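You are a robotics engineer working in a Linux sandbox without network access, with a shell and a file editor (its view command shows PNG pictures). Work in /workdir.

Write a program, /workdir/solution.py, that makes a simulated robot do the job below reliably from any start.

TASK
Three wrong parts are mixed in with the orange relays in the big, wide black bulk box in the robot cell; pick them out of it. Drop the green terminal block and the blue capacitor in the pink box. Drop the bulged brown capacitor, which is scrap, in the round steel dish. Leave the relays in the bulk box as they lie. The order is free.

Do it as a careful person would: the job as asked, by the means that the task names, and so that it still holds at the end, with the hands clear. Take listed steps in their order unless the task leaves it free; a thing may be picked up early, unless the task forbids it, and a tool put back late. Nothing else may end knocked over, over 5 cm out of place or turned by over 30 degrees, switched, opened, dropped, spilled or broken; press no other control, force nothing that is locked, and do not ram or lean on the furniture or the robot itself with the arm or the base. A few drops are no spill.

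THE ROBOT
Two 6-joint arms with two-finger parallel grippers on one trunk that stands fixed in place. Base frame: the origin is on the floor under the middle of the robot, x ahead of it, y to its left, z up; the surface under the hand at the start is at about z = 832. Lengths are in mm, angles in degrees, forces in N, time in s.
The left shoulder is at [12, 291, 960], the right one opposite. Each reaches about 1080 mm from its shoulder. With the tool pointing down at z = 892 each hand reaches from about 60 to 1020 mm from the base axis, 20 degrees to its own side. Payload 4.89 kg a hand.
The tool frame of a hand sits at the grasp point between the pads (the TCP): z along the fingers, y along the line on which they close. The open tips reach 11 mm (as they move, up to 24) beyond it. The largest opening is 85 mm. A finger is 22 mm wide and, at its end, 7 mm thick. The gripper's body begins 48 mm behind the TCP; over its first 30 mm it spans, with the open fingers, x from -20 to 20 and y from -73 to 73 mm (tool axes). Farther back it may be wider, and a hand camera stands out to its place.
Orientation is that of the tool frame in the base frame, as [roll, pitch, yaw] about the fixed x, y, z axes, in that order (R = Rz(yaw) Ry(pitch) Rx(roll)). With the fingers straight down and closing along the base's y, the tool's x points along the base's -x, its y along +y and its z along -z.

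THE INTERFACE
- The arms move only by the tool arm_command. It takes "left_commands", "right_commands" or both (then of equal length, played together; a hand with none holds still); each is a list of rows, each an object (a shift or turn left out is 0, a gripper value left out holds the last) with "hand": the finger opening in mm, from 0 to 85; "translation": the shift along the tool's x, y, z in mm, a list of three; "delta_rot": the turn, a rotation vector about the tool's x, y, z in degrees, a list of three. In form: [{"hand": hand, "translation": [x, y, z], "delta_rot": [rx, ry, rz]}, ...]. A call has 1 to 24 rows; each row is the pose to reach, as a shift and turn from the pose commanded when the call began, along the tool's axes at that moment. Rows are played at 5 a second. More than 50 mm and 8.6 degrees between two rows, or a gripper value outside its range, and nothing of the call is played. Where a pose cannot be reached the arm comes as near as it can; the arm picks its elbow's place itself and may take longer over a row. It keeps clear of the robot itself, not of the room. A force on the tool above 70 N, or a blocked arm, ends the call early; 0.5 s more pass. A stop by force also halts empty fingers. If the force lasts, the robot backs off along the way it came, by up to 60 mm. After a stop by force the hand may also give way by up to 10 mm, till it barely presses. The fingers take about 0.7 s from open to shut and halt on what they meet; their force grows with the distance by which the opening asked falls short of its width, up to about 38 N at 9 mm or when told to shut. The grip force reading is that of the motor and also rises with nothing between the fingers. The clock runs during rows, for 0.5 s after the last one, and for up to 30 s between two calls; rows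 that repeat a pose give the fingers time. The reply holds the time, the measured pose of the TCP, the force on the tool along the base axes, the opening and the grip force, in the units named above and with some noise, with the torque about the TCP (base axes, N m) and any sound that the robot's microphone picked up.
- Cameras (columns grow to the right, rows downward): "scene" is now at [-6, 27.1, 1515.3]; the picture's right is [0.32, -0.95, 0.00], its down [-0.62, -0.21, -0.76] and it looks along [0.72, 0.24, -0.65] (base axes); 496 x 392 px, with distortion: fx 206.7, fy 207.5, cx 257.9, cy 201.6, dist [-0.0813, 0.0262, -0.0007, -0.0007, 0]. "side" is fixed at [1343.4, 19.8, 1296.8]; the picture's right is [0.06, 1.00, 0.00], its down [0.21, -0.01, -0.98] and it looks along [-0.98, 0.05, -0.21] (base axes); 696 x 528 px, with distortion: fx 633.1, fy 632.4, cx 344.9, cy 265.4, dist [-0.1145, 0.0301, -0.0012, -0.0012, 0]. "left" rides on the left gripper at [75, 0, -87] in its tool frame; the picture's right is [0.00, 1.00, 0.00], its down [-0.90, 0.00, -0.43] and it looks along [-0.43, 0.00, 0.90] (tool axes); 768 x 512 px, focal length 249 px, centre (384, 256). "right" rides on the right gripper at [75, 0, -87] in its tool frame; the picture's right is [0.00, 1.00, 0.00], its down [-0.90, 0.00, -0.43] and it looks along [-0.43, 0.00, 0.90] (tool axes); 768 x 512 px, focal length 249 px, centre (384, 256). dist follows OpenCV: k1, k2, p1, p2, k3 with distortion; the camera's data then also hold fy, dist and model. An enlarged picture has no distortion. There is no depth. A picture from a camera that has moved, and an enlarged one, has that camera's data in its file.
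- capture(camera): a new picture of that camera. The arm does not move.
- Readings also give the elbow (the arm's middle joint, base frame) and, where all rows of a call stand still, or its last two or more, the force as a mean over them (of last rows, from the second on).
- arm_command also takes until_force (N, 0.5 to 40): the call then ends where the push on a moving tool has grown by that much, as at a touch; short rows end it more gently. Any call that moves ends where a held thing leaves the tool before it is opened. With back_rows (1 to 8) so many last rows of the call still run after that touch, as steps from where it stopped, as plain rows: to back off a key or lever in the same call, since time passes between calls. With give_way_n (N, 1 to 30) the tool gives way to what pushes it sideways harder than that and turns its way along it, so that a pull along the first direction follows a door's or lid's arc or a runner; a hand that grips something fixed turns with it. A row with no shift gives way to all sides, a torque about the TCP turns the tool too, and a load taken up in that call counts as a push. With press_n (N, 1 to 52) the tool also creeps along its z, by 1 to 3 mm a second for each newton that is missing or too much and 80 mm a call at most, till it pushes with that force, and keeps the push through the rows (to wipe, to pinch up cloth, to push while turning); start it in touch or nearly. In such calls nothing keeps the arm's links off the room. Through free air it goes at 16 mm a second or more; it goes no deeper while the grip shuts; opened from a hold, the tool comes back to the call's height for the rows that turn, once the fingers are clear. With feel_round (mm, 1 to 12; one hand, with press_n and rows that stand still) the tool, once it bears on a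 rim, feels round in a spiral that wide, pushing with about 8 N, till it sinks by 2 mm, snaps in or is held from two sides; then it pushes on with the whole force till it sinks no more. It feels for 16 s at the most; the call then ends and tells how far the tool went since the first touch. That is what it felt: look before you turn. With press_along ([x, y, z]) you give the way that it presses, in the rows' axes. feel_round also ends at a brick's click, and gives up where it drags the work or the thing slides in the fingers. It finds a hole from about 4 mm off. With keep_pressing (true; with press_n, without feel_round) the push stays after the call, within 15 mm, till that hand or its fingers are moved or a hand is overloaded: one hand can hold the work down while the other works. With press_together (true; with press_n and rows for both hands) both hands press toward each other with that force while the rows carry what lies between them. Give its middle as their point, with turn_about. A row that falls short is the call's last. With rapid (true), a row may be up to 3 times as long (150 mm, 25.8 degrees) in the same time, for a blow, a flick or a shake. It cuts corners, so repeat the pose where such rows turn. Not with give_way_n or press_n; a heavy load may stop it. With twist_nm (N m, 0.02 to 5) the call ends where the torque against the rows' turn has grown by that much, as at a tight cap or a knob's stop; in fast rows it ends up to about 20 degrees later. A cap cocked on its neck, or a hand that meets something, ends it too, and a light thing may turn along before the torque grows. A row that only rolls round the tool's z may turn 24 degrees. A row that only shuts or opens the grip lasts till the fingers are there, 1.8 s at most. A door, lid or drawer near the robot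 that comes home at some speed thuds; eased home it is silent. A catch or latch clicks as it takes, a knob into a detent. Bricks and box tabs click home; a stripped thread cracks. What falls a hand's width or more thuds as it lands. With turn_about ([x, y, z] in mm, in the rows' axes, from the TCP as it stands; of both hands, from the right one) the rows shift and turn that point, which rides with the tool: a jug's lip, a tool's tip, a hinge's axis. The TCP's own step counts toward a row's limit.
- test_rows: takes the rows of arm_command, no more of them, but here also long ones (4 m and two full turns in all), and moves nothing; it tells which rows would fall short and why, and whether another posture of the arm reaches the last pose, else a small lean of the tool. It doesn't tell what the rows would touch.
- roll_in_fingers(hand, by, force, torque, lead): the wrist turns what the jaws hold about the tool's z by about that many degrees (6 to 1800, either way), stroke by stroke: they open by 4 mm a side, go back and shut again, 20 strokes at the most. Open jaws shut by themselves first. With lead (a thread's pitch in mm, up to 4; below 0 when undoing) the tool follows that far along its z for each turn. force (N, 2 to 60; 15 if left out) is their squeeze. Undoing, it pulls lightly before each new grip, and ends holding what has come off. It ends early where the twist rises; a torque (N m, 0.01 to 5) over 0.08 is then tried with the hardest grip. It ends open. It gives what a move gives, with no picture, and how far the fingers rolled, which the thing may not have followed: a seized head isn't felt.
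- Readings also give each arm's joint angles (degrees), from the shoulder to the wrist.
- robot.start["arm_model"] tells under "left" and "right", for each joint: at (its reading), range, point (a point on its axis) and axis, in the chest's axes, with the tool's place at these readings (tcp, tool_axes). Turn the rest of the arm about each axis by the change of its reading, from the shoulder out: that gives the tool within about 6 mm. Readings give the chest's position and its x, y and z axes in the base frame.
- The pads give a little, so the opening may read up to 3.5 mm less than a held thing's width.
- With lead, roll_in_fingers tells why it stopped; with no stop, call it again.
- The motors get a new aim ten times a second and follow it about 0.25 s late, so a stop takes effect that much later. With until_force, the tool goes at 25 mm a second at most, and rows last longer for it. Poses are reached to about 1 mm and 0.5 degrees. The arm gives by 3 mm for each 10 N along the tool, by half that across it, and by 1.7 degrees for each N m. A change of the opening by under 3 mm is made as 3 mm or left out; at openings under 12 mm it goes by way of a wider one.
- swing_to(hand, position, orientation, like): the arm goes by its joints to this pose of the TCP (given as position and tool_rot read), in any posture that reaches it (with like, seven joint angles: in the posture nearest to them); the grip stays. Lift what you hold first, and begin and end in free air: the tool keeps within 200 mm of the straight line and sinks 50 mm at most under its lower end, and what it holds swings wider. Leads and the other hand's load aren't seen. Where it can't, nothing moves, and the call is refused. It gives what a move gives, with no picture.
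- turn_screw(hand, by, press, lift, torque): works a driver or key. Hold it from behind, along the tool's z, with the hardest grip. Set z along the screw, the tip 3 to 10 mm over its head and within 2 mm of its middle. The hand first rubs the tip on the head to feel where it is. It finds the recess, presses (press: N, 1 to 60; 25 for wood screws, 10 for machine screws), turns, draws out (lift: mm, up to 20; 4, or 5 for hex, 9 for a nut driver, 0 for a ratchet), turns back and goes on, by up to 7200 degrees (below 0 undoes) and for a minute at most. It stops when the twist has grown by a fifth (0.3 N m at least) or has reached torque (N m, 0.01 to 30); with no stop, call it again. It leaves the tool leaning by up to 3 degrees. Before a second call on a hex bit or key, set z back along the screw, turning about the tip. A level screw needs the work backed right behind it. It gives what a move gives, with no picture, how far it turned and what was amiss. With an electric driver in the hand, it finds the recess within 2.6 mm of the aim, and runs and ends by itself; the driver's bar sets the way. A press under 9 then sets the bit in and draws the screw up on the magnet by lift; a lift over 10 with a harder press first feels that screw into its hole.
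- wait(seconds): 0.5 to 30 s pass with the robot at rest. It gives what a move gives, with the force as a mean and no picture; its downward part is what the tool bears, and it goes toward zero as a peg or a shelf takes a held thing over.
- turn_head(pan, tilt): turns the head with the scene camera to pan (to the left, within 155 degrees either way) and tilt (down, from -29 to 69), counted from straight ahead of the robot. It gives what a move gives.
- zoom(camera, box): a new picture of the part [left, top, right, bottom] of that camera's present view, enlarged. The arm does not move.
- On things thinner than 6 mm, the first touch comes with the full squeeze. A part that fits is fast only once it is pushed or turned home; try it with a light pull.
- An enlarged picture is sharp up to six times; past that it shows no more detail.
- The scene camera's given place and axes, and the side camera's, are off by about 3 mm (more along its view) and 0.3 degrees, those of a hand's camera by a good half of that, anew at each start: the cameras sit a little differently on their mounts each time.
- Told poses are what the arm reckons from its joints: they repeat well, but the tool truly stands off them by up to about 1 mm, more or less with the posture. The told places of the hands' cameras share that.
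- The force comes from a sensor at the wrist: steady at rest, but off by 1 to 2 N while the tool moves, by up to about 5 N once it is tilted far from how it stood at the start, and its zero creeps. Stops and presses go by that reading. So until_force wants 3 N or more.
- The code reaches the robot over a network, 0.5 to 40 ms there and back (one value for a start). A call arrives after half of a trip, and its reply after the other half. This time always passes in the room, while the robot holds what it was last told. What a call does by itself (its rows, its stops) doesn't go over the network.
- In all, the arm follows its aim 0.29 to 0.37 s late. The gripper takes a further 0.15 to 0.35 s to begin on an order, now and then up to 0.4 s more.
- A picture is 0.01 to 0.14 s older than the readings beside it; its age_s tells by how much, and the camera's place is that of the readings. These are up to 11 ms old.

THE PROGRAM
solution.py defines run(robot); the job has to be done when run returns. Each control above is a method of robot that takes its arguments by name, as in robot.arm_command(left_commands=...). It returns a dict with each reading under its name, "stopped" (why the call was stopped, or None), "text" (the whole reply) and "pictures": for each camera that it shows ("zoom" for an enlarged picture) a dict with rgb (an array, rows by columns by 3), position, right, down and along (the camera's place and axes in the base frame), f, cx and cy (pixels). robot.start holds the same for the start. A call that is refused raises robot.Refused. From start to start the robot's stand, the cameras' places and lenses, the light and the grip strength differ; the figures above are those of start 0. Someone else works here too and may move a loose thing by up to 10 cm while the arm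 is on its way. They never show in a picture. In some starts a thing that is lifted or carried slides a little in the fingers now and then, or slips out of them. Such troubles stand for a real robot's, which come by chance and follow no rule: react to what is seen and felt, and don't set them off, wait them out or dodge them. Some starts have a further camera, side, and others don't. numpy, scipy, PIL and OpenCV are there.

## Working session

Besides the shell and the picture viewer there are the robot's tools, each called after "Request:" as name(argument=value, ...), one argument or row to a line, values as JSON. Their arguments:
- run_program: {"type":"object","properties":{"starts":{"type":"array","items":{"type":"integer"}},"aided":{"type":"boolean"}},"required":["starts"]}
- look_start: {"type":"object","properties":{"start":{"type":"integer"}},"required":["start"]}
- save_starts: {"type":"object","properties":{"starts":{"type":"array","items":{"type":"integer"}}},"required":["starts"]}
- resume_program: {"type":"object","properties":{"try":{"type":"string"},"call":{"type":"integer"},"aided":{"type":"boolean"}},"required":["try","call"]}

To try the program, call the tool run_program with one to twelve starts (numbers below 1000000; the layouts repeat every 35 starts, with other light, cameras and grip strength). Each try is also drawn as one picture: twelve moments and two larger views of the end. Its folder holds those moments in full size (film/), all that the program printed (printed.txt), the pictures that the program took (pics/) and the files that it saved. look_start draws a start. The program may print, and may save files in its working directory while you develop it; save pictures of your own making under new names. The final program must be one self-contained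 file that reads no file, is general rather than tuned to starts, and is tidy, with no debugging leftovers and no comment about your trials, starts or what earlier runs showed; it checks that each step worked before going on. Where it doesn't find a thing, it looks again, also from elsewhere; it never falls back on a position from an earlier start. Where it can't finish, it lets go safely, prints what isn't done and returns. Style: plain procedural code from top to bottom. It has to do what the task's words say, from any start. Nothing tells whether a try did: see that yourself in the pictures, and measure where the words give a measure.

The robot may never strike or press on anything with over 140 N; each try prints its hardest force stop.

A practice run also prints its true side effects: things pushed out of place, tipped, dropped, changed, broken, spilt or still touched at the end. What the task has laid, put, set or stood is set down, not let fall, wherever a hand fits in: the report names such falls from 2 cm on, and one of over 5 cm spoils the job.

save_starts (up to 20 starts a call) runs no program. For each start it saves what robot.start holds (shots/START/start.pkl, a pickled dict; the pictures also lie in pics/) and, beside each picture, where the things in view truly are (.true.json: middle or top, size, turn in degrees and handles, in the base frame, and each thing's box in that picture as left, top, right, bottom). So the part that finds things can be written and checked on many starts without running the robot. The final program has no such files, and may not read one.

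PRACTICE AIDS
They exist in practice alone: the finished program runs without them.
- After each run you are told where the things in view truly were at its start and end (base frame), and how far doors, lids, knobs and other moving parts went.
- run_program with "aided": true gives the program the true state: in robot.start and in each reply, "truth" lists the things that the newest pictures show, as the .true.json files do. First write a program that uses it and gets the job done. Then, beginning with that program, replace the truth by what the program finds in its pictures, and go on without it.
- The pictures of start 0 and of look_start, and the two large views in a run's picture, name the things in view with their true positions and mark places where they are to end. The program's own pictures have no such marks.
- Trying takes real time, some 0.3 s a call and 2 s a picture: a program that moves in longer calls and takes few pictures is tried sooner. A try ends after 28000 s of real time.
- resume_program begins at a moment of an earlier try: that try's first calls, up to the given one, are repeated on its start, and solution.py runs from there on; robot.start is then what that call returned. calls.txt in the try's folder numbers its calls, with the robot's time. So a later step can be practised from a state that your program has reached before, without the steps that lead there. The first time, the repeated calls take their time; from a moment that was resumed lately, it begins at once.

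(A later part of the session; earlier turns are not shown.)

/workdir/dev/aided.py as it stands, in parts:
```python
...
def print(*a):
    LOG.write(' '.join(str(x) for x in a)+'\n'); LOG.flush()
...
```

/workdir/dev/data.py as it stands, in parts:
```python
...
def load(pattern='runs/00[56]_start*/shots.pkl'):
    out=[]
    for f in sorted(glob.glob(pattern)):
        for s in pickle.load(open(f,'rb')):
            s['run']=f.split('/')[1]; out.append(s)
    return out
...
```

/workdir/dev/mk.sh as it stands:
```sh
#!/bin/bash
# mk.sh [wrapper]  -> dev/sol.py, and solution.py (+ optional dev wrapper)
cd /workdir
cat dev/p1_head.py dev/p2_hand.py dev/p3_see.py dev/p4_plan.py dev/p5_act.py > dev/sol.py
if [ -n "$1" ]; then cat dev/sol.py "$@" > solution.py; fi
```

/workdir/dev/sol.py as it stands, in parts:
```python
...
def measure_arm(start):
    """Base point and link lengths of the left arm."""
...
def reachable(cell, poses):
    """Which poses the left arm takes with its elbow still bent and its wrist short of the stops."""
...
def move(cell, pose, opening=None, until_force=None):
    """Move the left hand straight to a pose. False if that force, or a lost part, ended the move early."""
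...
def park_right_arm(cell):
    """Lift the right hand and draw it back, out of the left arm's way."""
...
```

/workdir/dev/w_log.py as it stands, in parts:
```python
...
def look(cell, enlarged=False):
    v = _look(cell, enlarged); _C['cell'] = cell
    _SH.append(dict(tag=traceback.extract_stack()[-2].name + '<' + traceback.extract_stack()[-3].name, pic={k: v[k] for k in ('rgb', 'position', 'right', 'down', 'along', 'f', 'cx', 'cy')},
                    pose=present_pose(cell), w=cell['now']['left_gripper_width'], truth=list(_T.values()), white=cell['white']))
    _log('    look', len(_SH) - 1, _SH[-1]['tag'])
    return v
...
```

```bash
cd /workdir && cat dev/w_log.py dev/brief.sh dev/vw.py dev/w_drag.py dev/data.py; W=220 dev/brief.sh runs/011_start8 | grep -v 'white stacking' | head -150
```

```text
# ================= development wrapper
import pickle, time, traceback
np.set_printoptions(precision=1, suppress=True, linewidth=220)
_LOG = open('log.txt', 'w'); _SH = []; _T = {}; _C = {}
_NM = {PINK: 'pink antistatic box'}
def _log(*a):
    _LOG.write(' '.join(str(x) for x in a) + '\n'); _LOG.flush()
def _fmt(x):
    if isinstance(x, dict):
        if 'centre' in x and 'name' in x:
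            t = _T.get(_NM.get(x['name'], x['name']))
            return '<%s %s %s yaw %.0f fit %.2f seen %.2f%s>' % (x['name'][:5], x['shape'], x['centre'], x['yaw'], x.get('fit', 0), x.get('seen', 0), ' err %s' % (x['centre'] - t['centre']) if t else '')
        if 'rgb' in x or 'robot' in x: return '.'
        return '{' + ', '.join(_fmt(v) for v in x.values()) + '}'
    if isinstance(x, (list, tuple)): return '[' + ', '.join(_fmt(v) for v in x[:3]) + ']'
    return str(x)
class _Spy:
    def __init__(s, r): s.r = r; s.start = r.start; s.Refused = r.Refused; s.n = 0
    def __getattr__(s, k):
        f = getattr(s.r, k)
        def g(**kw):
            r = f(**kw); s.n += 1
            for t in r.get('truth') or []:
                if 'relay' in t['name']: continue
                o = _T.get(t['name'])
                if o and np.linalg.norm(np.subtract(o['centre'], t['centre'])) > 3 and k in ('capture', 'zoom'): _log('      truth', t['name'], t['centre'], t['yaw'], t['tilt'])
                _T[t['name']] = t
            if k == 'arm_command':
                _log('    #%d t%.0f' % (s.n, r['time_s']), len(kw.get('left_commands', [])), 'rows', 'feel' if 'until_force' in kw else '', present_pose({'now': r}), 'w', r['left_gripper_width'], r['left_gripper_force'], 'F', r['left_force'], (r['stopped'] or '')[:90],
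                     [l for l in r['text'].split('\n') if not l.startswith(('time_s', 'left_', 'right_', 'chest', 'head', 'left joints', 'right joints', 'stops so', 'stopped'))] or '')
            return r
        return g
def _trace(name):
    f = globals()[name]
    def g(*a, **k):
        t = time.time(); r = f(*a, **k)
        _log('  ', name, [x[:5] for x in a if isinstance(x, str)] or '', '->', _fmt(r), '(%.1fs)' % (time.time() - t)); return r
    globals()[name] = g
for _n in 'vessels_in vessel_near sightings viewing_pose still_there plan_grasp plan_slide slide locate pick release_pose is_sorted sort_part glimpses'.split():
    if _n in globals(): _trace(_n)
_look = look
def look(cell, enlarged=False):
    v = _look(cell, enlarged); _C['cell'] = cell
    _SH.append(dict(tag=traceback.extract_stack()[-2].name + '<' + traceback.extract_stack()[-3].name, pic={k: v[k] for k in ('rgb', 'position', 'right', 'down', 'along', 'f', 'cx', 'cy')},
                    pose=present_pose(cell), w=cell['now']['left_gripper_width'], truth=list(_T.values()), white=cell['white']))
    _log('    look', len(_SH) - 1, _SH[-1]['tag'])
    return v
_run = run
def run(robot):
    try:
        _run(_Spy(robot))
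    finally:
        pickle.dump(_SH, open('views.pkl', 'wb'))
#!/bin/bash
for d in "$@"; do echo "== $d"; grep -E "^   (vessels_in|locate|plan_|still_there  -> False|pick  -> False|is_sorted.*False|sightings.*\[\]|vessel_near.*None)|held|blocked|truth|INJ" $d/log.txt | sed -e "s/('[a-z]*', [0-9, ]*) //g" -e 's/  */ /g' | cut -c1-${W:-200}; done
import sys,pickle; sys.path.insert(0,'dev')
from t1 import *
def views(run): return pickle.load(open('runs/%s/views.pkl'%run,'rb'))
def PV(s): return prepare(s['pic'],s['white'],s['pose'],s['w'])
if __name__=='__main__':
    ims=[]
    for a in sys.argv[2:]:
        run,idx=a.split(':'); S=views(run)
        for i in idx.split(','):
            im=S[int(i)]['pic']['rgb'].copy(); cv2.putText(im,run+' '+i+' '+S[int(i)]['tag'],(5,505),0,.6,(255,255,0),2); ims.append(im)
    tile(ims,int(sys.argv[1]),'/tmp/v/a.png')

def _run(robot):
    cell = {"robot": robot, "now": robot.start, "arm": measure_arm(robot.start), "vessels": {}, "blocked": [], "let go at": {}}
    park_right_arm(cell); survey(cell, WALLS)
    def tr(n):
        robot.capture(camera='left'); t = _T[n]; return np.array(t['centre']), t['yaw'], t['tilt'], t['foot_top_z']
    for name, yaw, lean, way, deeper in ((GREEN, 0, (0, 0), (0, -25), 1.5), (GREEN, 0, (20, 0), (0, 25), 1.5), (GREEN, 45, (0, 20), (-25, 0), 1.5), (GREEN, 0, (30, 0), (-20, 0), 3),
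                                 (BLUE, 0, (0, 0), (-20, 0), 1.5), (BLUE, 90, (0, 0), (0, -25), 1.5), (BROWN, 0, (20, 0), (0, 25), 1.5), (BROWN, 90, (20, 0), (-20, 0), 1.5)):
        c, y, t, ft = tr(name)
        pose = np.array([0, 0, 0, yaw, *lean], float)
        tips = in_base(pose, np.array([(x, y_, 24) for x in (-11, 11) for y_ in (-7, 7)]))
        low = tips[tips[:, 2] < tips[:, 2].min() + 1].mean(0)
        pose[:3] = np.array([c[0], c[1], 940 + SHAPES[name][0][3]]) - low
        move(cell, backed_off(pose, 1075), 0)
        move(cell, backed_off(pose, pose[2] + 20))
        move(cell, backed_off(pose, pose[2] - 6), feeling=True)
        p = present_pose(cell)
        move(cell, p - [0, 0, deeper, 0, 0, 0])
        d = np.array([*way, 0]) @ measured_axes(cell['now'], 'left')
        cell['now'] = robot.arm_command(left_commands=[{'translation': (d * k / 8).tolist()} for k in range(1, 9)])
        withdraw(cell)
        c2, y2, t2, _ = tr(name)
        _log('DRAG', name, yaw, lean, way, 'touch dz', p[2] - pose[2], 'moved', c2 - c, y, y2, t2, 'box', _T[BULK]['centre'])
import pickle, glob, numpy as np, cv2
def load(pattern='runs/00[56]_start*/shots.pkl'):
    out=[]
    for f in sorted(glob.glob(pattern)):
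        for s in pickle.load(open(f,'rb')):
            s['run']=f.split('/')[1]; out.append(s)
    return out
def proj(c,P):
    d=np.asarray(P,float)-c['position']; z=d@c['along']
    return np.stack([c['cx']+c['f']*(d@c['right'])/z,c['cy']+c['f']*(d@c['down'])/z],-1)
def tile(ims,cols,out):
    h=max(i.shape[0] for i in ims); w=max(i.shape[1] for i in ims)
    M=np.zeros(((len(ims)+cols-1)//cols*h,cols*w,3),np.uint8)
    for k,i in enumerate(ims):
        r,c=divmod(k,cols); M[r*h:r*h+i.shape[0],c*w:c*w+i.shape[1]]=i
    cv2.imwrite(out,M[...,::-1])
== runs/011_start8
 vessels_in -> {<black [ 696.3 -173.3 976.2] yaw 0 fit 0.64 seen 0.85 err [-3.7 1.7 -1.8]>, <pink [752.9 175.8 991.6] yaw -92 fit 0.96 seen 0.64 err [-5.1 -2.2 3.6]>, <steel [618.5 51. 968.7] yaw 0 fit 0.86 seen 0.00 err
 locate ['green'] -> [<green [ 680.1 -120. 944.2] yaw -90 fit 0.91 seen 1.00 err [ 0.1 0. -1.8]>, .] (25.0s)
 plan_grasp -> [[ 680.1 -120. 960.9 -90. 0. 0. ], 32.0, 19] (0.6s)
 locate ['blue '] -> [<blue [ 634.6 -159.8 946.7] yaw 0 fit 0.75 seen 1.00 err [ 0.6 0.2 -2.3]>, .] (18.6s)
 plan_grasp -> [[ 634.6 -159.8 960.9 0. 0. 0. ], 32.0, 18] (0.2s)
 still_there -> False (0.0s)
 pick -> False (15.8s)
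 locate ['blue '] -> [<blue [ 596.3 -223.2 946.7] yaw -61 fit 0.70 seen 1.00 err [-0.7 0.8 -2.3]>, .] (19.2s)
 plan_grasp -> None (1.3s)
 plan_slide -> [[ 604.3 -223.2 980.6 0. 7. 0. ], [32.9 12. 0. ]] (0.4s)
 locate ['blue '] -> [<blue [ 601.1 -222.8 946.7] yaw -59 fit 0.89 seen 1.00 err [ 0.1 1.2 -2.3]>, .] (17.7s)
 plan_grasp -> None (1.6s)
 plan_slide -> [[ 610.6 -223.7 981. 15. 7. -7. ], [32.9 12. 0. ]] (0.8s)
 locate ['blue '] -> [<blue [ 603.9 -221.4 946.7] yaw -61 fit 0.90 seen 1.00 err [-1.1 1.6 -2.3]>, .] (16.8s)
 plan_grasp -> None (1.1s)
 plan_slide -> [[ 613.3 -222.4 981. 15. 7. -7. ], [32.9 12. 0. ]] (0.2s)
 locate ['blue '] -> [<blue [ 608. -220.9 946.7] yaw -58 fit 0.86 seen 1.00 err [-1. 1.1 -2.3]>, .] (18.2s)
 plan_grasp -> None (1.0s)
 plan_slide -> [[ 616. -224.9 981.2 0. 7. -7. ], [30.3 17.5 0. ]] (0.2s)
 locate ['blue '] -> [<blue [ 619.6 -213.3 946.7] yaw -59 fit 0.92 seen 1.00 err [-1.4 0.7 -2.3]>, .] (16.4s)
 plan_grasp -> [[ 620.4 -211.2 962.9 31. -2.6 -7.4], 44.0, 28] (0.9s)
 locate ['bulge'] -> [<bulge [ 689.5 -184.8 946.7] yaw -1 fit 0.90 seen 1.00 err [ 0.5 0.2 -2.3]>, .] (23.2s)
 plan_grasp -> [[ 691.2 -184.8 962.6 -1. 12. -0.2], 32.0, 18] (0.1s)
```

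```bash
cd /workdir && awk '/plan_slide/{c=1} c{print; n++} n>60{exit}' runs/011_start8/log.txt | cut -c1-230; ls runs/011_start8 runs/011_start8/film
```

```text
   plan_slide  -> [[ 604.3 -223.2  980.6    0.     7.     0. ], [32.9 12.   0. ]] (0.4s)
    #43 t91 19 rows  [ 592.7 -223.4 1070.6   -0.2    6.9    0.2] w 0.0 21.4 F [0.0, 0.5, 0.0]  
    #44 t94 3 rows feel [ 600.6 -223.  1012.2   -0.2    6.9    0.2] w 0.0 21.1 F [0.0, 0.5, 0.8]  
    look 15 feel_down<slide
   still_there  -> True (0.0s)
    #46 t97 2 rows feel [ 604.8 -222.7  982.4    0.4    6.9   -0.3] w 0.0 21.4 F [0.0, 0.3, 2.5] stopped in row 2 (left hand): the force on the tool changed by as much as was asked; the c 
    #47 t98 1 rows  [ 604.8 -223.6  982.3    0.4    7.    -0.3] w 0.0 17.1 F [0.8, 0.2, 4.9]  
    #48 t100 2 rows feel [ 637.3 -210.6  979.6    0.4    6.9   -0.3] w 0.0 20.8 F [-0.7, -0.2, 0.4]  
    #49 t101 4 rows  [ 626.1 -210.3 1070.7    0.4    7.    -0.3] w 0.0 20.8 F [-0.4, -0.1, -0.1]  
   slide  -> None (30.4s)
   viewing_pose  -> [ 653.9 -112.2 1180.7   90.     7.3   -6.8] (0.1s)
    #50 t105 14 rows  [ 654.2 -112.7 1181.2   89.8    7.3   -6.9] w 85.2 0.0 F [-0.3, -0.6, 0.1]  
    look 16 look_at<likely_spots
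   vessel_near ['black'] -> <black ('tub', 280, 240, 85) [ 702.2 -173.3  976.2] yaw 0 fit 0.79 seen 1.00 err [ 2.2  1.7 -1.8]> (0.7s)
   glimpses ['blue '] -> [<blue  ('roller', 28, 18, 18) [ 600.2 -222.8  946.7] yaw -58 fit 0.68 seen 1.00 err [-0.8  1.2 -2.3]>] (0.1s)
   viewing_pose  -> [ 643.7 -118.6 1070.7  120.     0.    -0. ] (0.1s)
    #52 t108 6 rows  [ 643.4 -118.2 1070.3  119.9    0.2    0.1] w 85.2 0.0 F [0.3, -0.4, 0.5]  
    look 17 look_at<locate
   viewing_pose  -> [ 562.7 -157.9 1070.7  120.     0.    -0. ] (0.1s)
    #54 t110 4 rows  [ 563.1 -158.1 1071.4  119.9    0.     0. ] w 85.2 0.1 F [0.9, 0.1, 0.3]  
    look 18 look_at<locate
   sightings ['blue '] -> [<blue  ('roller', 28, 18, 18) [ 601.1 -222.8  950.1] yaw -59 fit 0.89 seen 1.00 err [0.1 1.2 1.1]>] (0.4s)
   locate ['blue '] -> [<blue  ('roller', 28, 18, 18) [ 601.1 -222.8  946.7] yaw -59 fit 0.89 seen 1.00 err [ 0.1  1.2 -2.3]>, .] (17.7s)
   plan_grasp  -> None (1.6s)
   plan_slide  -> [[ 610.6 -223.7  981.    15.     7.    -7. ], [32.9 12.   0. ]] (0.8s)
    #56 t116 17 rows  [ 599.9 -212.5 1069.3   15.1    6.7   -6.7] w 0.0 19.7 F [-0.3, -0.1, 0.7]  
    #57 t119 3 rows feel [ 606.3 -219.7 1013.9   15.1    7.1   -7.2] w 0.0 19.7 F [-0.1, -0.1, 1.0]  
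    look 19 feel_down<slide
   still_there  -> True (0.0s)
    #59 t121 2 rows feel [ 610.8 -223.6  982.4   15.1    7.1   -7.2] w 0.0 19.8 F [0.2, -0.6, 1.9] stopped in row 2 (left hand): the force on the tool changed by as much as was asked; the c 
    #60 t122 1 rows  [ 610.8 -223.5  982.3   15.1    7.3   -7.2] w 0.0 19.4 F [0.2, -0.5, 4.4]  
    #61 t124 2 rows feel [ 643.8 -212.1  979.6   15.1    7.1   -7.2] w 0.0 19.4 F [-0.3, -0.5, 0.3]  
    #62 t126 4 rows  [ 632.5 -200.7 1070.2   15.1    6.9   -6.9] w 0.0 19.5 F [-0.2, -1.0, 0.4]  
   slide  -> None (29.4s)
   viewing_pose  -> [ 653.9 -109.1 1180.7   90.     7.3   -6.8] (0.1s)
    #63 t129 11 rows  [ 653.8 -109.6 1180.8   89.8    7.4   -6.8] w 85.2 0.0 F [-0.3, -0.6, 0.1]  
    look 20 look_at<likely_spots
   vessel_near ['black'] -> <black ('tub', 280, 240, 85) [ 702.1 -173.4  976.2] yaw 0 fit 0.80 seen 1.00 err [ 2.1  1.6 -1.8]> (0.8s)
   glimpses ['blue '] -> [<blue  ('roller', 28, 18, 18) [ 603.8 -221.4  946.7] yaw -58 fit 0.90 seen 1.00 err [-1.2  1.6 -2.3]>] (0.3s)
   viewing_pose  -> [ 647.2 -116.9 1070.7  120.     0.    -0. ] (0.1s)
    #65 t132 6 rows  [ 647.5 -116.7 1071.2  119.8    0.    -0.1] w 85.2 0.0 F [-0.2, 0.2, 0.2]  
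    look 21 look_at<locate
   viewing_pose  -> [ 566.3 -156.4 1070.7  120.     0.    -0. ] (0.1s)
    #67 t134 4 rows  [ 566.  -156.4 1070.   120.3    0.1   -0. ] w 85.2 0.2 F [-0.5, 0.2, 0.1]  
    look 22 look_at<locate
   sightings ['blue '] -> [<blue  ('roller', 28, 18, 18) [ 603.9 -221.4  949.2] yaw -61 fit 0.90 seen 1.00 err [-1.1  1.6  0.2]>] (0.3s)
   locate ['blue '] -> [<blue  ('roller', 28, 18, 18) [ 603.9 -221.4  946.7] yaw -61 fit 0.90 seen 1.00 err [-1.1  1.6 -2.3]>, .] (16.8s)
   plan_grasp  -> None (1.1s)
   plan_slide  -> [[ 613.3 -222.4  981.    15.     7.    -7. ], [32.9 12.   0. ]] (0.2s)
    #69 t139 17 rows  [ 602.3 -211.5 1070.9   15.1    6.6   -6.9] w 0.0 20.1 F [-0.7, 0.2, 0.3]  
    #70 t142 3 rows feel [ 609.5 -218.5 1012.9   15.1    7.    -6.8] w 0.0 20.5 F [-0.3, 0.2, 1.2]  
    look 23 feel_down<slide
   still_there  -> True (0.0s)
    #72 t145 2 rows feel [ 613.7 -221.8  982.3   14.6    7.    -7.3] w 0.0 20.2 F [0.2, -0.2, 2.3] stopped in row 2 (left hand): the force on the tool changed by as much as was asked; the c 
    #73 t146 1 rows  [ 613.7 -221.7  982.2   14.6    7.    -7.4] w 0.0 20.6 F [0.4, -0.3, 4.8]  
    #74 t148 2 rows feel [ 646.4 -210.6  979.5   14.6    7.    -7.3] w 0.0 20.3 F [-0.5, -0.3, 0.4]  
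    #75 t149 4 rows  [ 634.5 -199.3 1070.7   14.6    7.1   -6.9] w 0.0 20.3 F [-0.3, -0.2, -0.2]  
   slide  -> None (28.4s)
   viewing_pose  -> [ 653.8 -109.2 1180.7   90.     7.3   -6.8] (0.1s)
    #76 t152 11 rows  [ 653.9 -108.6 1180.7   90.3    7.3   -7.1] w 85.2 0.0 F [-0.1, -0.7, 0.0]  
    look 24 look_at<likely_spots
runs/011_start8:
calls.txt
film
film.png
log.txt
pics
printed.txt
solution.py
views.pkl

runs/011_start8/film:
00_0s.png
01_23s.png
02_39s.png
03_60s.png
04_83s.png
05_97s.png
06_122s.png
07_139s.png
08_167s.png
09_197s.png
10_219s.png
11_250s.png
```

```bash
cd /workdir && grep DRAG runs/010_start3/log.txt | cut -c1-250; cat dev/mc.py; cat dev/t1.py; for r in runs/011_*; do W=200 dev/brief.sh $r | grep -v 'white stacking' | grep -E "==|still_there|plan_slide|truth"; done
```

```text
DRAG green terminal block 0 (0, 0) (0, -25) touch dz -6.7000000000000455 moved [-18.  25.   0.] 90.0 90.0 90 box [700.0, -125.0, 978.0]
DRAG green terminal block 0 (20, 0) (0, 25) touch dz 16.785155524555876 moved [-3. 21.  0.] 90.0 86.0 90 box [690.0, -107.0, 978.0]
DRAG green terminal block 45 (0, 20) (-25, 0) touch dz -0.5058286265253855 moved [-24.   0.   0.] 86.0 85.0 90 box [690.0, -107.0, 978.0]
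DRAG green terminal block 0 (30, 0) (-20, 0) touch dz 14.715390309173472 moved [-1.  3.  0.] 85.0 85.0 90 box [689.0, -105.0, 978.0]
DRAG blue capacitor 0 (0, 0) (-20, 0) touch dz -0.2999999999999545 moved [-18.   0.   0.] 85.0 87.0 90 box [689.0, -105.0, 978.0]
DRAG blue capacitor 90 (0, 0) (0, -25) touch dz -0.5 moved [  1. -15.   0.] 87.0 -93.0 90 box [689.0, -105.0, 978.0]
DRAG bulged brown capacitor 0 (20, 0) (0, 25) touch dz -0.21484447544412433 moved [0. 9. 0.] 85.0 85.0 90 box [689.0, -105.0, 978.0]
DRAG bulged brown capacitor 90 (20, 0) (-20, 0) touch dz -1.2467639021414243 moved [-20.   0.   0.] 85.0 85.0 90 box [689.0, -105.0, 978.0]
import sys,time,pickle; sys.path.insert(0,'dev')
from t1 import *
from multiprocessing import Pool
rel=[dict(centre=[x,y,947],size=[29,24],yaw=w) for x,y,w in [(595,-93,4),(739,-90,-152),(743,-130,-89),(600,-255,171),(661,-259,-113),(723,-232,96),(698,-252,-75),(794,-103,148),(754,-221,-98),(790,-151,177),(751,-258,-11),(790,-259,150),(785,-197,-112),(805,-229,64)]]
arm=measure_arm(pickle.load(open('shots/0/start.pkl','rb')))
OFF={'A':np.array([0,50,0.]),'B':np.array([50,-50,0.]),'C':np.zeros(3)}
P0={GREEN:([680,-120,946.5],90),BLUE:([634,-160,949],0),BROWN:([689,-185,949],0)}
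def rect(c,l,w,yaw): return (np.array([[l,w,0],[-l,w,0],[-l,-w,0],[l,-w,0]])/2)@turn(yaw).T+c
def mkcell(o):
    return {'arm':arm,'failed':[],'vessels':{BULK:dict(name=BULK,shape=SHAPES[BULK][0],yaw=0,centre=np.array([700,-175,978.5])+o),
      PINK:dict(name=PINK,shape=SHAPES[PINK][0],yaw=0,centre=np.array([758,178,988.])+o),DISH:dict(name=DISH,shape=SHAPES[DISH][0],yaw=0,centre=np.array([620,50,969.])+o)}}
def obstacles(name,c):
    m=np.zeros((161,161),np.uint8)
    R=[rect(np.array(t['centre']),t['size'][0],t['size'][1],t['yaw']) for t in rel]
    R+=[rect(np.array(P0[n][0]),*SHAPES[n][0][1:3],P0[n][1]) for n in list(JOB)[list(JOB).index(name)+1:]]
    for r in R: cv2.fillConvexPoly(m,np.int32(((r-c)[:,1::-1]+80)*16),1,shift=4)
    return m
def one(a):
    lay,name,c,yaw=a
    o=OFF[lay]; cell=mkcell(o); slides=[]; t=time.time()
    for k in range(5):
        part=dict(name=name,shape=SHAPES[name][0],yaw=yaw,centre=c+o)
        gaps=cv2.distanceTransform(1-obstacles(name,c),cv2.DIST_L2,5)
        g=sol.plan_grasp(cell,part,gaps)
        if g: break
        p=sol.plan_slide(cell,part,gaps)
        if not p: return (a,None,time.time()-t,slides)
        way=p[1]; 
        if name!=GREEN: ac=turn(yaw)[:,1]; way=way-0.55*ac*(way@ac)
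        slides.append((p[0][3:],way)); c=c+way
    t=time.time()-t
    if g is None: return (a,None,t,slides)
    pose,op,w=g; ax=tool_axes(pose); hold=finger_length(op)-(part['centre']-pose[:3])@ax[:,2]
    P=in_base(pose,hand_points(op)); room=min(neighbour_room(part,gaps,P).min(),wall_room(cell,part,P).min())
    return (a,dict(pose=pose,op=op,w=w,hold=hold,room=room,pr=turn(pose[3])[:2,:2].T@pose[4:],skew=(pose[3]-yaw+45)%90-45),t,slides)
def sample(rng,name):
    while True:
        d=rng.uniform(40,100); a=rng.uniform(0,2*np.pi); c=np.array(P0[name][0])+[d*np.cos(a),d*np.sin(a),0]; yaw=rng.uniform(-90,90)
        r=rect(c,*SHAPES[name][0][1:3],yaw)
        if (abs(r[:,0]-700)>130).any() or (abs(r[:,1]+175)>110).any(): continue
        own=np.zeros((161,161),np.uint8); cv2.fillConvexPoly(own,np.int32(((r-c)[:,1::-1]+80)*16),1,shift=4)
        if (cv2.dilate(own,disc(2))&obstacles(name,c)).any(): continue
        return c,yaw
if __name__=='__main__':
    for lay in 'ACB':
        for n in JOB: r=one((lay,n,np.array(P0[n][0]),P0[n][1])); print(lay,n[:5],*['%s %s'%(k,np.round(v,1)) for k,v in r[1].items()],r[3])
    rng=np.random.default_rng(1); N=int(sys.argv[1])
    A=[(lay,n,*sample(rng,n)) for lay in 'ACB' for n in JOB for i in range(N)]
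    with Pool(2) as p: R=p.map(one,A,1)
    pickle.dump(R,open('/tmp/mc.pkl','wb'))
    for lay in 'ACB':
        for n in JOB:
            r=[x for x in R if x[0][0]==lay and x[0][1]==n]; ok=[x[1] for x in r if x[1]]
            print(lay,n[:5],'none %d/%d'%(len(r)-len(ok),len(r)),'slides',np.bincount([len(x[3]) for x in r]),'hold<4: %d'%sum(x['hold']<4 for x in ok),'room<3: %d'%sum(x['room']<3 for x in ok),'tight %d'%sum(x['op']<x['w']+10 for x in ok),'ends %d'%sum(x['w']in(28,19) for x in ok),'t max %.1f'%max(x[2] for x in r))
            for x in r:
                if not x[1]: print('     ',x[0][2],round(x[0][3]),x[3])
import sys,time; sys.path.insert(0,'dev')
from data import *
import sol
from sol import *
np.set_printoptions(precision=1,suppress=True,linewidth=200)
NM={GREEN:GREEN,BLUE:BLUE,BROWN:BROWN,BULK:BULK,PINK:'pink antistatic box',DISH:DISH}
def topose(p,R):
    cell={'now':{'left_position':p,'left_tool_rot':Rotation.from_matrix(R).as_euler('xyz',degrees=True),'left_joint angles':[0]*7}}
    q=present_pose(cell); assert np.abs(tool_axes(q)-R).max()<1e-6; return q
def V(s,white): return prepare(s['pic'],white,topose(*s['pose']),s['w'])
def tr(s,n): return [t for t in s['truth'] if t['name']==NM[n]][0]
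def show(n,th,s): return '%s d=%s yaw %.0f %s fit %.2f seen %.2f'%(n[:5],th['centre']-tr(s,n)['centre'],th['yaw'],th['shape'][0][:3],th['fit'],th['seen'])
if __name__=='__main__':
  L=load('runs/007_start*/shots.pkl')
  for run in sorted(set(s['run'] for s in L)):
    S={}
    for s in L:
        if s['run']==run: S.setdefault(s['tag'],s)
    w=white_point(S['over']['pic']['rgb'])
    a,b=V(S['over'],w),V(S['over2'],w)
    t=time.time(); heap=relay_heap(a,b,np.array([650,0.])); t1=time.time()
    box=in_stereo(BULK,b,a,heap+[0,0,28],90); t2=time.time()
    pk=sightings(PINK,a,b,heap[2]+30); t3=time.time()
    d=find_dish([a,b],heap,450,heap[2]+np.arange(-20,70,4)); t4=time.time()
    print(run,heap,show(BULK,box,S['over']),'|',show(PINK,pk[0],S['over']) if pk else None,'|',show(DISH,d,S['over']),np.diff([t,t1,t2,t3,t4]))
== runs/011_start1
== runs/011_start14
 still_there -> False (0.0s)
== runs/011_start19
== runs/011_start23
== runs/011_start25
 still_there -> False (0.0s)
== runs/011_start8
 still_there -> False (0.0s)
 plan_slide -> [[ 604.3 -223.2 980.6 0. 7. 0. ], [32.9 12. 0. ]] (0.4s)
 plan_slide -> [[ 610.6 -223.7 981. 15. 7. -7. ], [32.9 12. 0. ]] (0.8s)
 plan_slide -> [[ 613.3 -222.4 981. 15. 7. -7. ], [32.9 12. 0. ]] (0.2s)
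 plan_slide -> [[ 616. -224.9 981.2 0. 7. -7. ], [30.3 17.5 0. ]] (0.2s)
```

```bash
cd /workdir && mkdir -p /tmp/v && grep -E "vessels_in|vessel_near|sightings \['pink" runs/011_start1/log.txt runs/011_start14/log.txt | cut -c1-420 | head -30; python3 dev/vw.py 2 011_start1:0,1,2,3
```

```text
runs/011_start1/log.txt:   vessel_near ['black'] -> <black ('tub', 280, 240, 85) [ 725.3 -245.8  980.7] yaw -91 fit 0.44 seen 0.75 err [-24.7 -20.8   2.7]> (1.8s)
runs/011_start1/log.txt:   sightings ['pink '] -> [] (1.2s)
runs/011_start1/log.txt:   vessels_in  -> {<black ('tub', 280, 240, 85) [ 725.3 -245.8  980.7] yaw -91 fit 0.44 seen 0.75 err [-24.7 -20.8   2.7]>, <steel ('drum', 91, 91, 50) [669.5  -1.5 968.2] yaw 0 fit 0.83 seen 0.00 err [-0.5 -1.5 -0.8]>} (16.9s)
runs/011_start1/log.txt:   vessel_near ['black'] -> <black ('tub', 280, 240, 85) [ 743.9 -225.9  981.9] yaw -0 fit 0.36 seen 0.51 err [-6.1 -0.9  3.9]> (1.4s)
runs/011_start1/log.txt:   sightings ['pink '] -> [<pink  ('tub', 100, 100, 50) [795.6 126.5 999.8] yaw -91 fit 0.91 seen 0.66 err [-12.4  -1.5  11.8]>] (1.5s)
runs/011_start1/log.txt:   vessels_in  -> {<black ('tub', 280, 240, 85) [ 743.9 -225.9  981.9] yaw -0 fit 0.36 seen 0.51 err [-6.1 -0.9  3.9]>, <pink  ('tub', 100, 100, 50) [795.6 126.5 999.8] yaw -91 fit 0.91 seen 0.66 err [-12.4  -1.5  11.8]>, <steel ('drum', 91, 91, 50) [670.5  -1.5 967.4] yaw 0 fit 0.89 seen 0.00 err [ 0.5 -1.5 -1.6]>} (18.1s)
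runs/011_start1/log.txt:   vessel_near ['black'] -> <black ('tub', 280, 240, 85) [ 751.2 -227.5  980.7] yaw 0 fit 0.50 seen 0.83 err [ 1.2 -2.5  2.7]> (0.5s)
runs/011_start1/log.txt:   vessel_near ['pink '] -> <pink  ('tub', 100, 100, 50) [802.9 126.5 999.8] yaw -90 fit 0.82 seen 0.82 err [-5.1 -1.5 11.8]> (0.2s)
runs/011_start1/log.txt:   vessel_near ['pink '] -> <pink  ('tub', 100, 100, 50) [806.5 123.8 999.8] yaw -91 fit 0.83 seen 0.97 err [-1.5 -4.2 11.8]> (0.3s)
runs/011_start1/log.txt:   vessel_near ['black'] -> <black ('tub', 280, 240, 85) [ 751.2 -226.   980.7] yaw 0 fit 0.78 seen 0.97 err [ 1.2 -1.   2.7]> (0.8s)
runs/011_start1/log.txt:   vessel_near ['pink '] -> <pink  ('tub', 100, 100, 50) [802.9 126.5 999.8] yaw -90 fit 0.73 seen 0.65 err [-5.1 -1.5 11.8]> (0.6s)
runs/011_start1/log.txt:   vessel_near ['pink '] -> <pink  ('tub', 100, 100, 50) [806.5 123.8 999.8] yaw -91 fit 0.80 seen 0.96 err [-1.5 -4.2 11.8]> (0.3s)
runs/011_start1/log.txt:   vessel_near ['black'] -> <black ('tub', 280, 240, 85) [ 751.2 -226.   980.7] yaw 0 fit 0.78 seen 0.97 err [ 1.2 -1.   2.7]> (0.8s)
runs/011_start1/log.txt:   vessel_near ['steel'] -> <steel ('drum', 91, 91, 50) [668.   -1.5 968.2] yaw 0 fit 0.53 seen 0.00 err [-2.  -1.5 -0.8]> (0.0s)
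runs/011_start1/log.txt:   vessel_near ['steel'] -> <steel ('drum', 91, 91, 50) [671.    0.  968.2] yaw 0 fit 0.89 seen 0.00 err [ 1.   0.  -0.8]> (0.0s)
runs/011_start14/log.txt:   vessel_near ['black'] -> <black ('tub', 280, 240, 85) [ 744.4 -224.   980.2] yaw 2 fit 0.51 seen 0.71 err [-5.6  1.   2.2]> (0.6s)
runs/011_start14/log.txt:   sightings ['pink '] -> [] (0.4s)
runs/011_start14/log.txt:   vessels_in  -> {<black ('tub', 280, 240, 85) [ 744.4 -224.   980.2] yaw 2 fit 0.51 seen 0.71 err [-5.6  1.   2.2]>, <steel ('drum', 91, 91, 50) [669.5  -1.5 968.7] yaw 0 fit 0.83 seen 0.00 err [-0.5 -1.5 -0.3]>} (15.0s)
runs/011_start14/log.txt:   vessel_near ['black'] -> <black ('tub', 280, 240, 85) [ 746.  -226.4  978.1] yaw -0 fit 0.38 seen 0.52 err [-4.  -1.4  0.1]> (2.5s)
runs/011_start14/log.txt:   sightings ['pink '] -> [<pink  ('tub', 100, 100, 50) [ 793.7  125.5 1001.4] yaw -92 fit 0.89 seen 0.72 err [-14.3  -2.5  13.4]>] (1.5s)
runs/011_start14/log.txt:   vessels_in  -> {<black ('tub', 280, 240, 85) [ 746.  -226.4  978.1] yaw -0 fit 0.38 seen 0.52 err [-4.  -1.4  0.1]>, <pink  ('tub', 100, 100, 50) [ 793.7  125.5 1001.4] yaw -92 fit 0.89 seen 0.72 err [-14.3  -2.5  13.4]>, <steel ('drum', 91, 91, 50) [669.   -1.5 968.6] yaw 0 fit 0.88 seen 0.00 err [-1.  -1.5 -0.4]>} (16.1s)
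runs/011_start14/log.txt:   vessel_near ['black'] -> <black ('tub', 280, 240, 85) [ 752.  -227.   980.2] yaw -1 fit 0.47 seen 0.88 err [ 2.  -2.   2.2]> (0.5s)
runs/011_start14/log.txt:   vessel_near ['black'] -> <black ('tub', 280, 240, 85) [ 750.5 -225.4  980.2] yaw 0 fit 0.74 seen 0.97 err [ 0.5 -0.4  2.2]> (0.8s)
runs/011_start14/log.txt:   vessel_near ['pink '] -> <pink  ('tub', 100, 100, 50) [ 802.8  124.5 1001.4] yaw -89 fit 0.78 seen 0.80 err [-5.2 -3.5 13.4]> (0.2s)
runs/011_start14/log.txt:   vessel_near ['pink '] -> <pink  ('tub', 100, 100, 50) [ 805.5  123.6 1001.4] yaw -91 fit 0.80 seen 0.97 err [-2.5 -4.4 13.4]> (0.2s)
runs/011_start14/log.txt:   vessel_near ['black'] -> <black ('tub', 280, 240, 85) [ 750.5 -225.4  980.2] yaw 0 fit 0.77 seen 0.97 err [ 0.5 -0.4  2.2]> (0.8s)
runs/011_start14/log.txt:   vessel_near ['pink '] -> <pink  ('tub', 100, 100, 50) [ 802.8  126.4 1001.4] yaw -91 fit 0.70 seen 0.65 err [-5.2 -1.6 13.4]> (0.3s)
runs/011_start14/log.txt:   vessel_near ['pink '] -> <pink  ('tub', 100, 100, 50) [ 805.5  123.6 1001.4] yaw -91 fit 0.77 seen 0.97 err [-2.5 -4.4 13.4]> (0.4s)
runs/011_start14/log.txt:   vessel_near ['black'] -> <black ('tub', 280, 240, 85) [ 750.5 -225.4  980.2] yaw 0 fit 0.77 seen 0.97 err [ 0.5 -0.4  2.2]> (0.8s)
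runs/011_start14/log.txt:   vessel_near ['steel'] -> <steel ('drum', 91, 91, 50) [668.   -1.5 968.7] yaw 0 fit 0.53 seen 0.00 err [-2.  -1.5 -0.3]> (0.0s)
```

View /tmp/v/a.png

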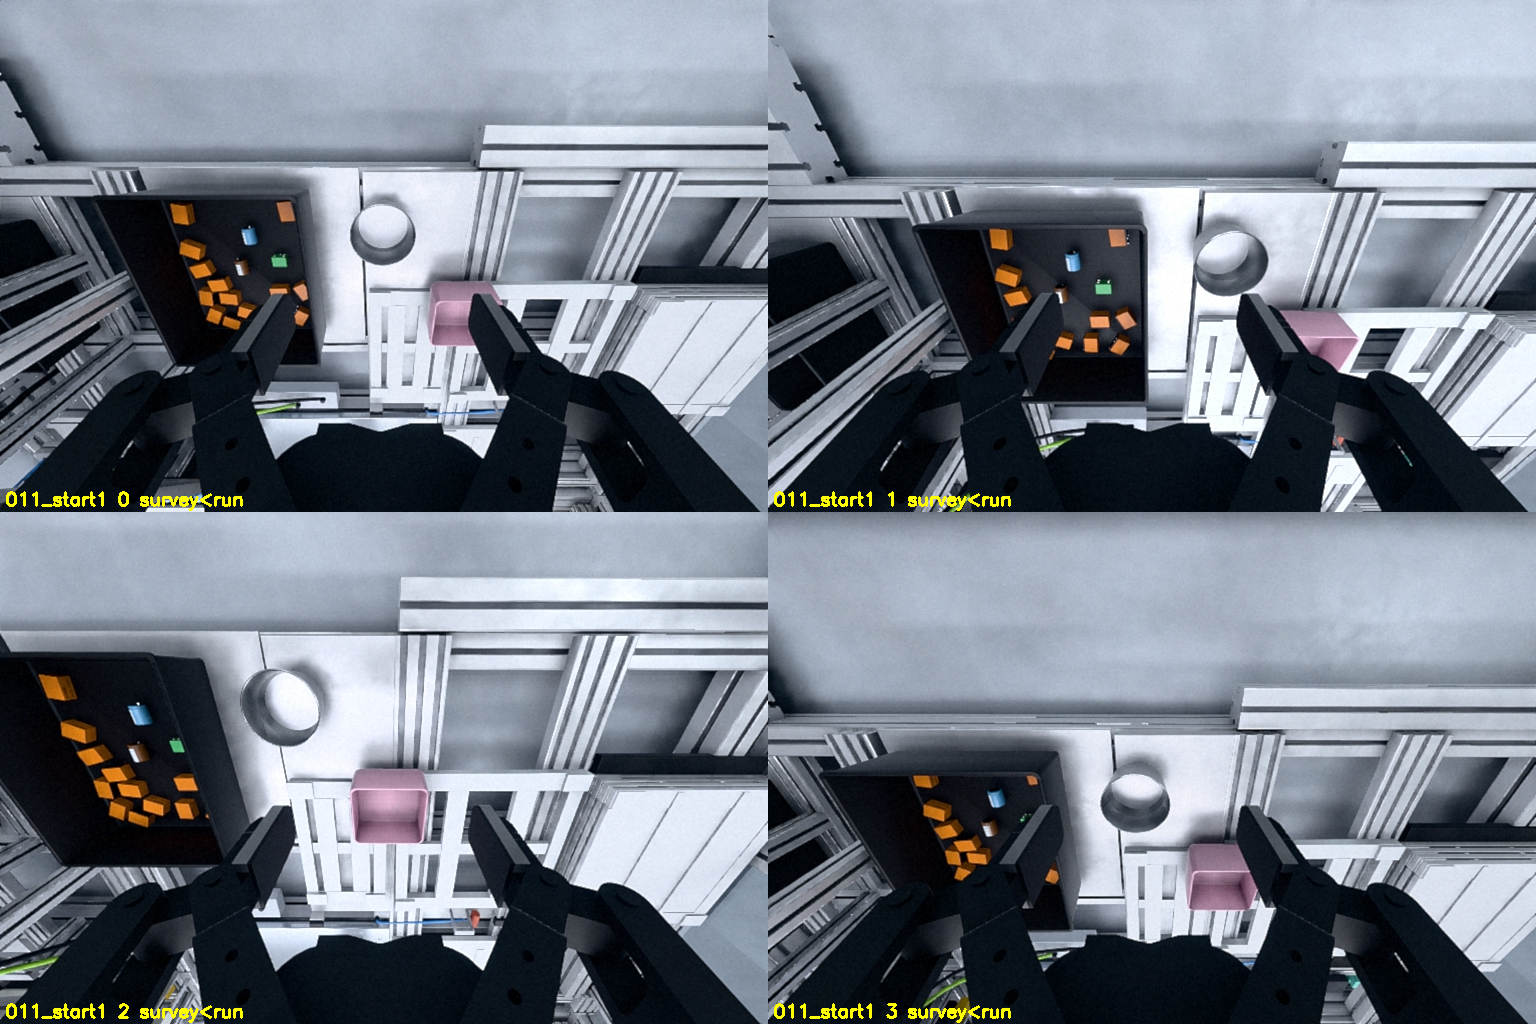

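```bash
cd /workdir && cat > dev/w_look.py <<'EOF'

def _run(robot):
    cell = {"robot": robot, "now": robot.start, "arm": measure_arm(robot.start), "vessels": {}, "failed": [], "let go at": {}}
    park_right_arm(cell)
    for pose in ([700, 90, 1220, 0, 20, 0], [700, -110, 1220, 0, 20, 0], [740, -90, 1190, 0, 25, 0], [740, 100, 1190, 0, 25, 0]):
        move(cell, np.array(pose, float)); look(cell)
EOF
dev/mk.sh dev/w_log.py dev/w_look.py; python3 -c "
import sys; sys.path.insert(0,'dev')
from t1 import *
import pickle
cell={'arm':measure_arm(pickle.load(open('shots/0/start.pkl','rb')))}
print(reachable(cell,np.array([[700, 90, 1220, 0, 20, 0], [700, -110, 1220, 0, 20, 0], [740, -90, 1190, 0, 25, 0], [740, 100, 1190, 0, 25, 0]],float)))"
```

```text
[ True  True  True  True]
```

Request:
run_program(
  starts=[1,0,2],
  aided=true,
)

```text
start 1: the program ran to its end; ended at 15 s after 10 calls; force stops 0; side effects: none; picture: runs/012_start1/film.png
truly, at the start (base frame, mm): green terminal block middle [730.0, -170.0, 946.0], turned 90.0 degrees; pink antistatic box middle [808.0, 128.0, 988.0], turned 90.0 degrees; blue capacitor middle [684.0, -210.0, 949.0], turned 90.0 degrees; bulged brown capacitor middle [739.0, -235.0, 949.0], turned 90.0 degrees; steel dish middle [670.0, 0.0, 969.0], turned 90.0 degrees; orange relay middle [645.0, -143.0, 947.0], turned 4.0 degrees; orange relay middle [650.0, -305.0, 947.0], turned 171.0 degrees
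truly, at the end (base frame, mm): green terminal block middle [730.0, -170.0, 946.0], turned 90.0 degrees; pink antistatic box middle [808.0, 128.0, 988.0], turned 90.0 degrees; blue capacitor middle [684.0, -210.0, 949.0], turned 90.0 degrees; bulged brown capacitor middle [739.0, -235.0, 949.0], turned 90.0 degrees; steel dish middle [670.0, 0.0, 969.0], turned 90.0 degrees; narrow white tray middle [920.0, 50.0, 953.0], turned 90.0 degrees; orange relay middle [789.0, -140.0, 947.0], turned -152.0 degrees; white frame tray middle [920.0, 285.0, 954.0], turned 90.0 degrees; orange relay middle [645.0, -143.0, 947.0], turned 4.0 degrees; orange relay middle [844.0, -153.0, 947.0], turned 148.0 degrees; orange relay middle [793.0, -180.0, 947.0], turned -89.0 degrees; black bulk box middle [750.0, -225.0, 978.0], turned 90.0 degrees; orange relay middle [840.0, -201.0, 947.0], turned 177.0 degrees; orange relay middle [835.0, -247.0, 947.0], turned -112.0 degrees; orange relay middle [804.0, -271.0, 947.0], turned -98.0 degrees

start 0: the program ran to its end; ended at 15 s after 10 calls; force stops 0; side effects: none; picture: runs/012_start0/film.png
truly, at the start (base frame, mm): green terminal block middle [680.0, -70.0, 946.0], turned 90.0 degrees; pink antistatic box middle [758.0, 228.0, 988.0], turned 90.0 degrees; blue capacitor middle [634.0, -110.0, 949.0], turned 90.0 degrees; bulged brown capacitor middle [689.0, -135.0, 949.0], turned 90.0 degrees; steel dish middle [620.0, 100.0, 969.0], turned 90.0 degrees; orange relay middle [600.0, -204.0, 947.0], turned 171.0 degrees; orange relay middle [661.0, -208.0, 947.0], turned -113.0 degrees; orange relay middle [596.0, -42.0, 947.0], turned 4.0 degrees; orange relay middle [698.0, -202.0, 947.0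], turned -75.0 degrees; black bulk box middle [700.0, -125.0, 978.0], turned 90.0 degrees; orange relay middle [724.0, -182.0, 947.0], turned 96.0 degrees; orange relay middle [751.0, -208.0, 947.0], turned -11.0 degrees
truly, at the end (base frame, mm): green terminal block middle [680.0, -70.0, 946.0], turned 90.0 degrees; pink antistatic box middle [758.0, 228.0, 988.0], turned 90.0 degrees; blue capacitor middle [634.0, -110.0, 949.0], turned 90.0 degrees; bulged brown capacitor middle [689.0, -135.0, 949.0], turned 90.0 degrees; steel dish middle [620.0, 100.0, 969.0], turned 90.0 degrees; narrow white tray middle [870.0, 150.0, 953.0], turned 90.0 degrees; orange relay middle [739.0, -39.0, 947.0], turned -152.0 degrees; orange relay middle [794.0, -52.0, 947.0], turned 148.0 degrees; orange relay middle [743.0, -80.0, 947.0], turned -89.0 degrees; orange relay middle [596.0, -42.0, 947.0], turned 4.0 degrees; orange relay middle [790.0, -101.0, 947.0], turned 177.0 degrees; black bulk box middle [700.0, -125.0, 978.0], turned 90.0 degrees; orange relay middle [785.0, -147.0, 947.0], turned -112.0 degrees; orange relay middle [754.0, -171.0, 947.0], turned -98.0 degrees; orange relay middle [724.0, -182.0, 947.0], turned 96.0 degrees; orange relay middle [805.0, -179.0, 947.0], turned 64.0 degrees

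start 2: the program ran to its end; ended at 15 s after 10 calls; force stops 0; side effects: none; picture: runs/012_start2/film.png
truly, at the start (base frame, mm): green terminal block middle [680.0, -120.0, 946.0], turned 90.0 degrees; pink antistatic box middle [758.0, 178.0, 988.0], turned 90.0 degrees; blue capacitor middle [634.0, -160.0, 949.0], turned 90.0 degrees; bulged brown capacitor middle [689.0, -185.0, 949.0], turned 90.0 degrees; steel dish middle [620.0, 50.0, 969.0], turned 90.0 degrees; orange relay middle [600.0, -254.0, 947.0], turned 171.0 degrees; orange relay middle [596.0, -92.0, 947.0], turned 4.0 degrees; orange relay middle [661.0, -258.0, 947.0], turned -113.0 degrees; black bulk box middle [700.0, -175.0, 978.0], turned 90.0 degrees; orange relay middle [698.0, -252.0, 947.0], turned -75.0 degrees; orange relay middle [724.0, -232.0, 947.0], turned 96.0 degrees; orange relay middle [743.0, -130.0, 947.0], turned -89.0 degrees; orange relay middle [739.0, -89.0, 947.0], turned -152.0 degrees; orange relay middle [754.0, -221.0, 947.0], turned -98.0 degrees; orange relay middle [751.0, -258.0, 947.0], turned -11.0 degrees
truly, at the end (base frame, mm): green terminal block middle [680.0, -120.0, 946.0], turned 90.0 degrees; pink antistatic box middle [758.0, 178.0, 988.0], turned 90.0 degrees; blue capacitor middle [634.0, -160.0, 949.0], turned 90.0 degrees; bulged brown capacitor middle [689.0, -185.0, 949.0], turned 90.0 degrees; steel dish middle [620.0, 50.0, 969.0], turned 90.0 degrees; narrow white tray middle [870.0, 100.0, 953.0], turned 90.0 degrees; orange relay middle [739.0, -89.0, 947.0], turned -152.0 degrees; orange relay middle [794.0, -102.0, 947.0], turned 148.0 degrees; orange relay middle [743.0, -130.0, 947.0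], turned -89.0 degrees; orange relay middle [596.0, -92.0, 947.0], turned 4.0 degrees; orange relay middle [790.0, -151.0, 947.0], turned 177.0 degrees; white frame tray middle [870.0, 335.0, 954.0], turned 91.0 degrees; black bulk box middle [700.0, -175.0, 978.0], turned 90.0 degrees; orange relay middle [785.0, -197.0, 947.0], turned -112.0 degrees; orange relay middle [754.0, -221.0, 947.0], turned -98.0 degrees; orange relay middle [724.0, -232.0, 947.0], turned 96.0 degrees
```

```bash
cd /workdir && python3 dev/vw.py 2 012_start1:0,1,2,3 012_start0:2,3
```

```text
(no output)
```

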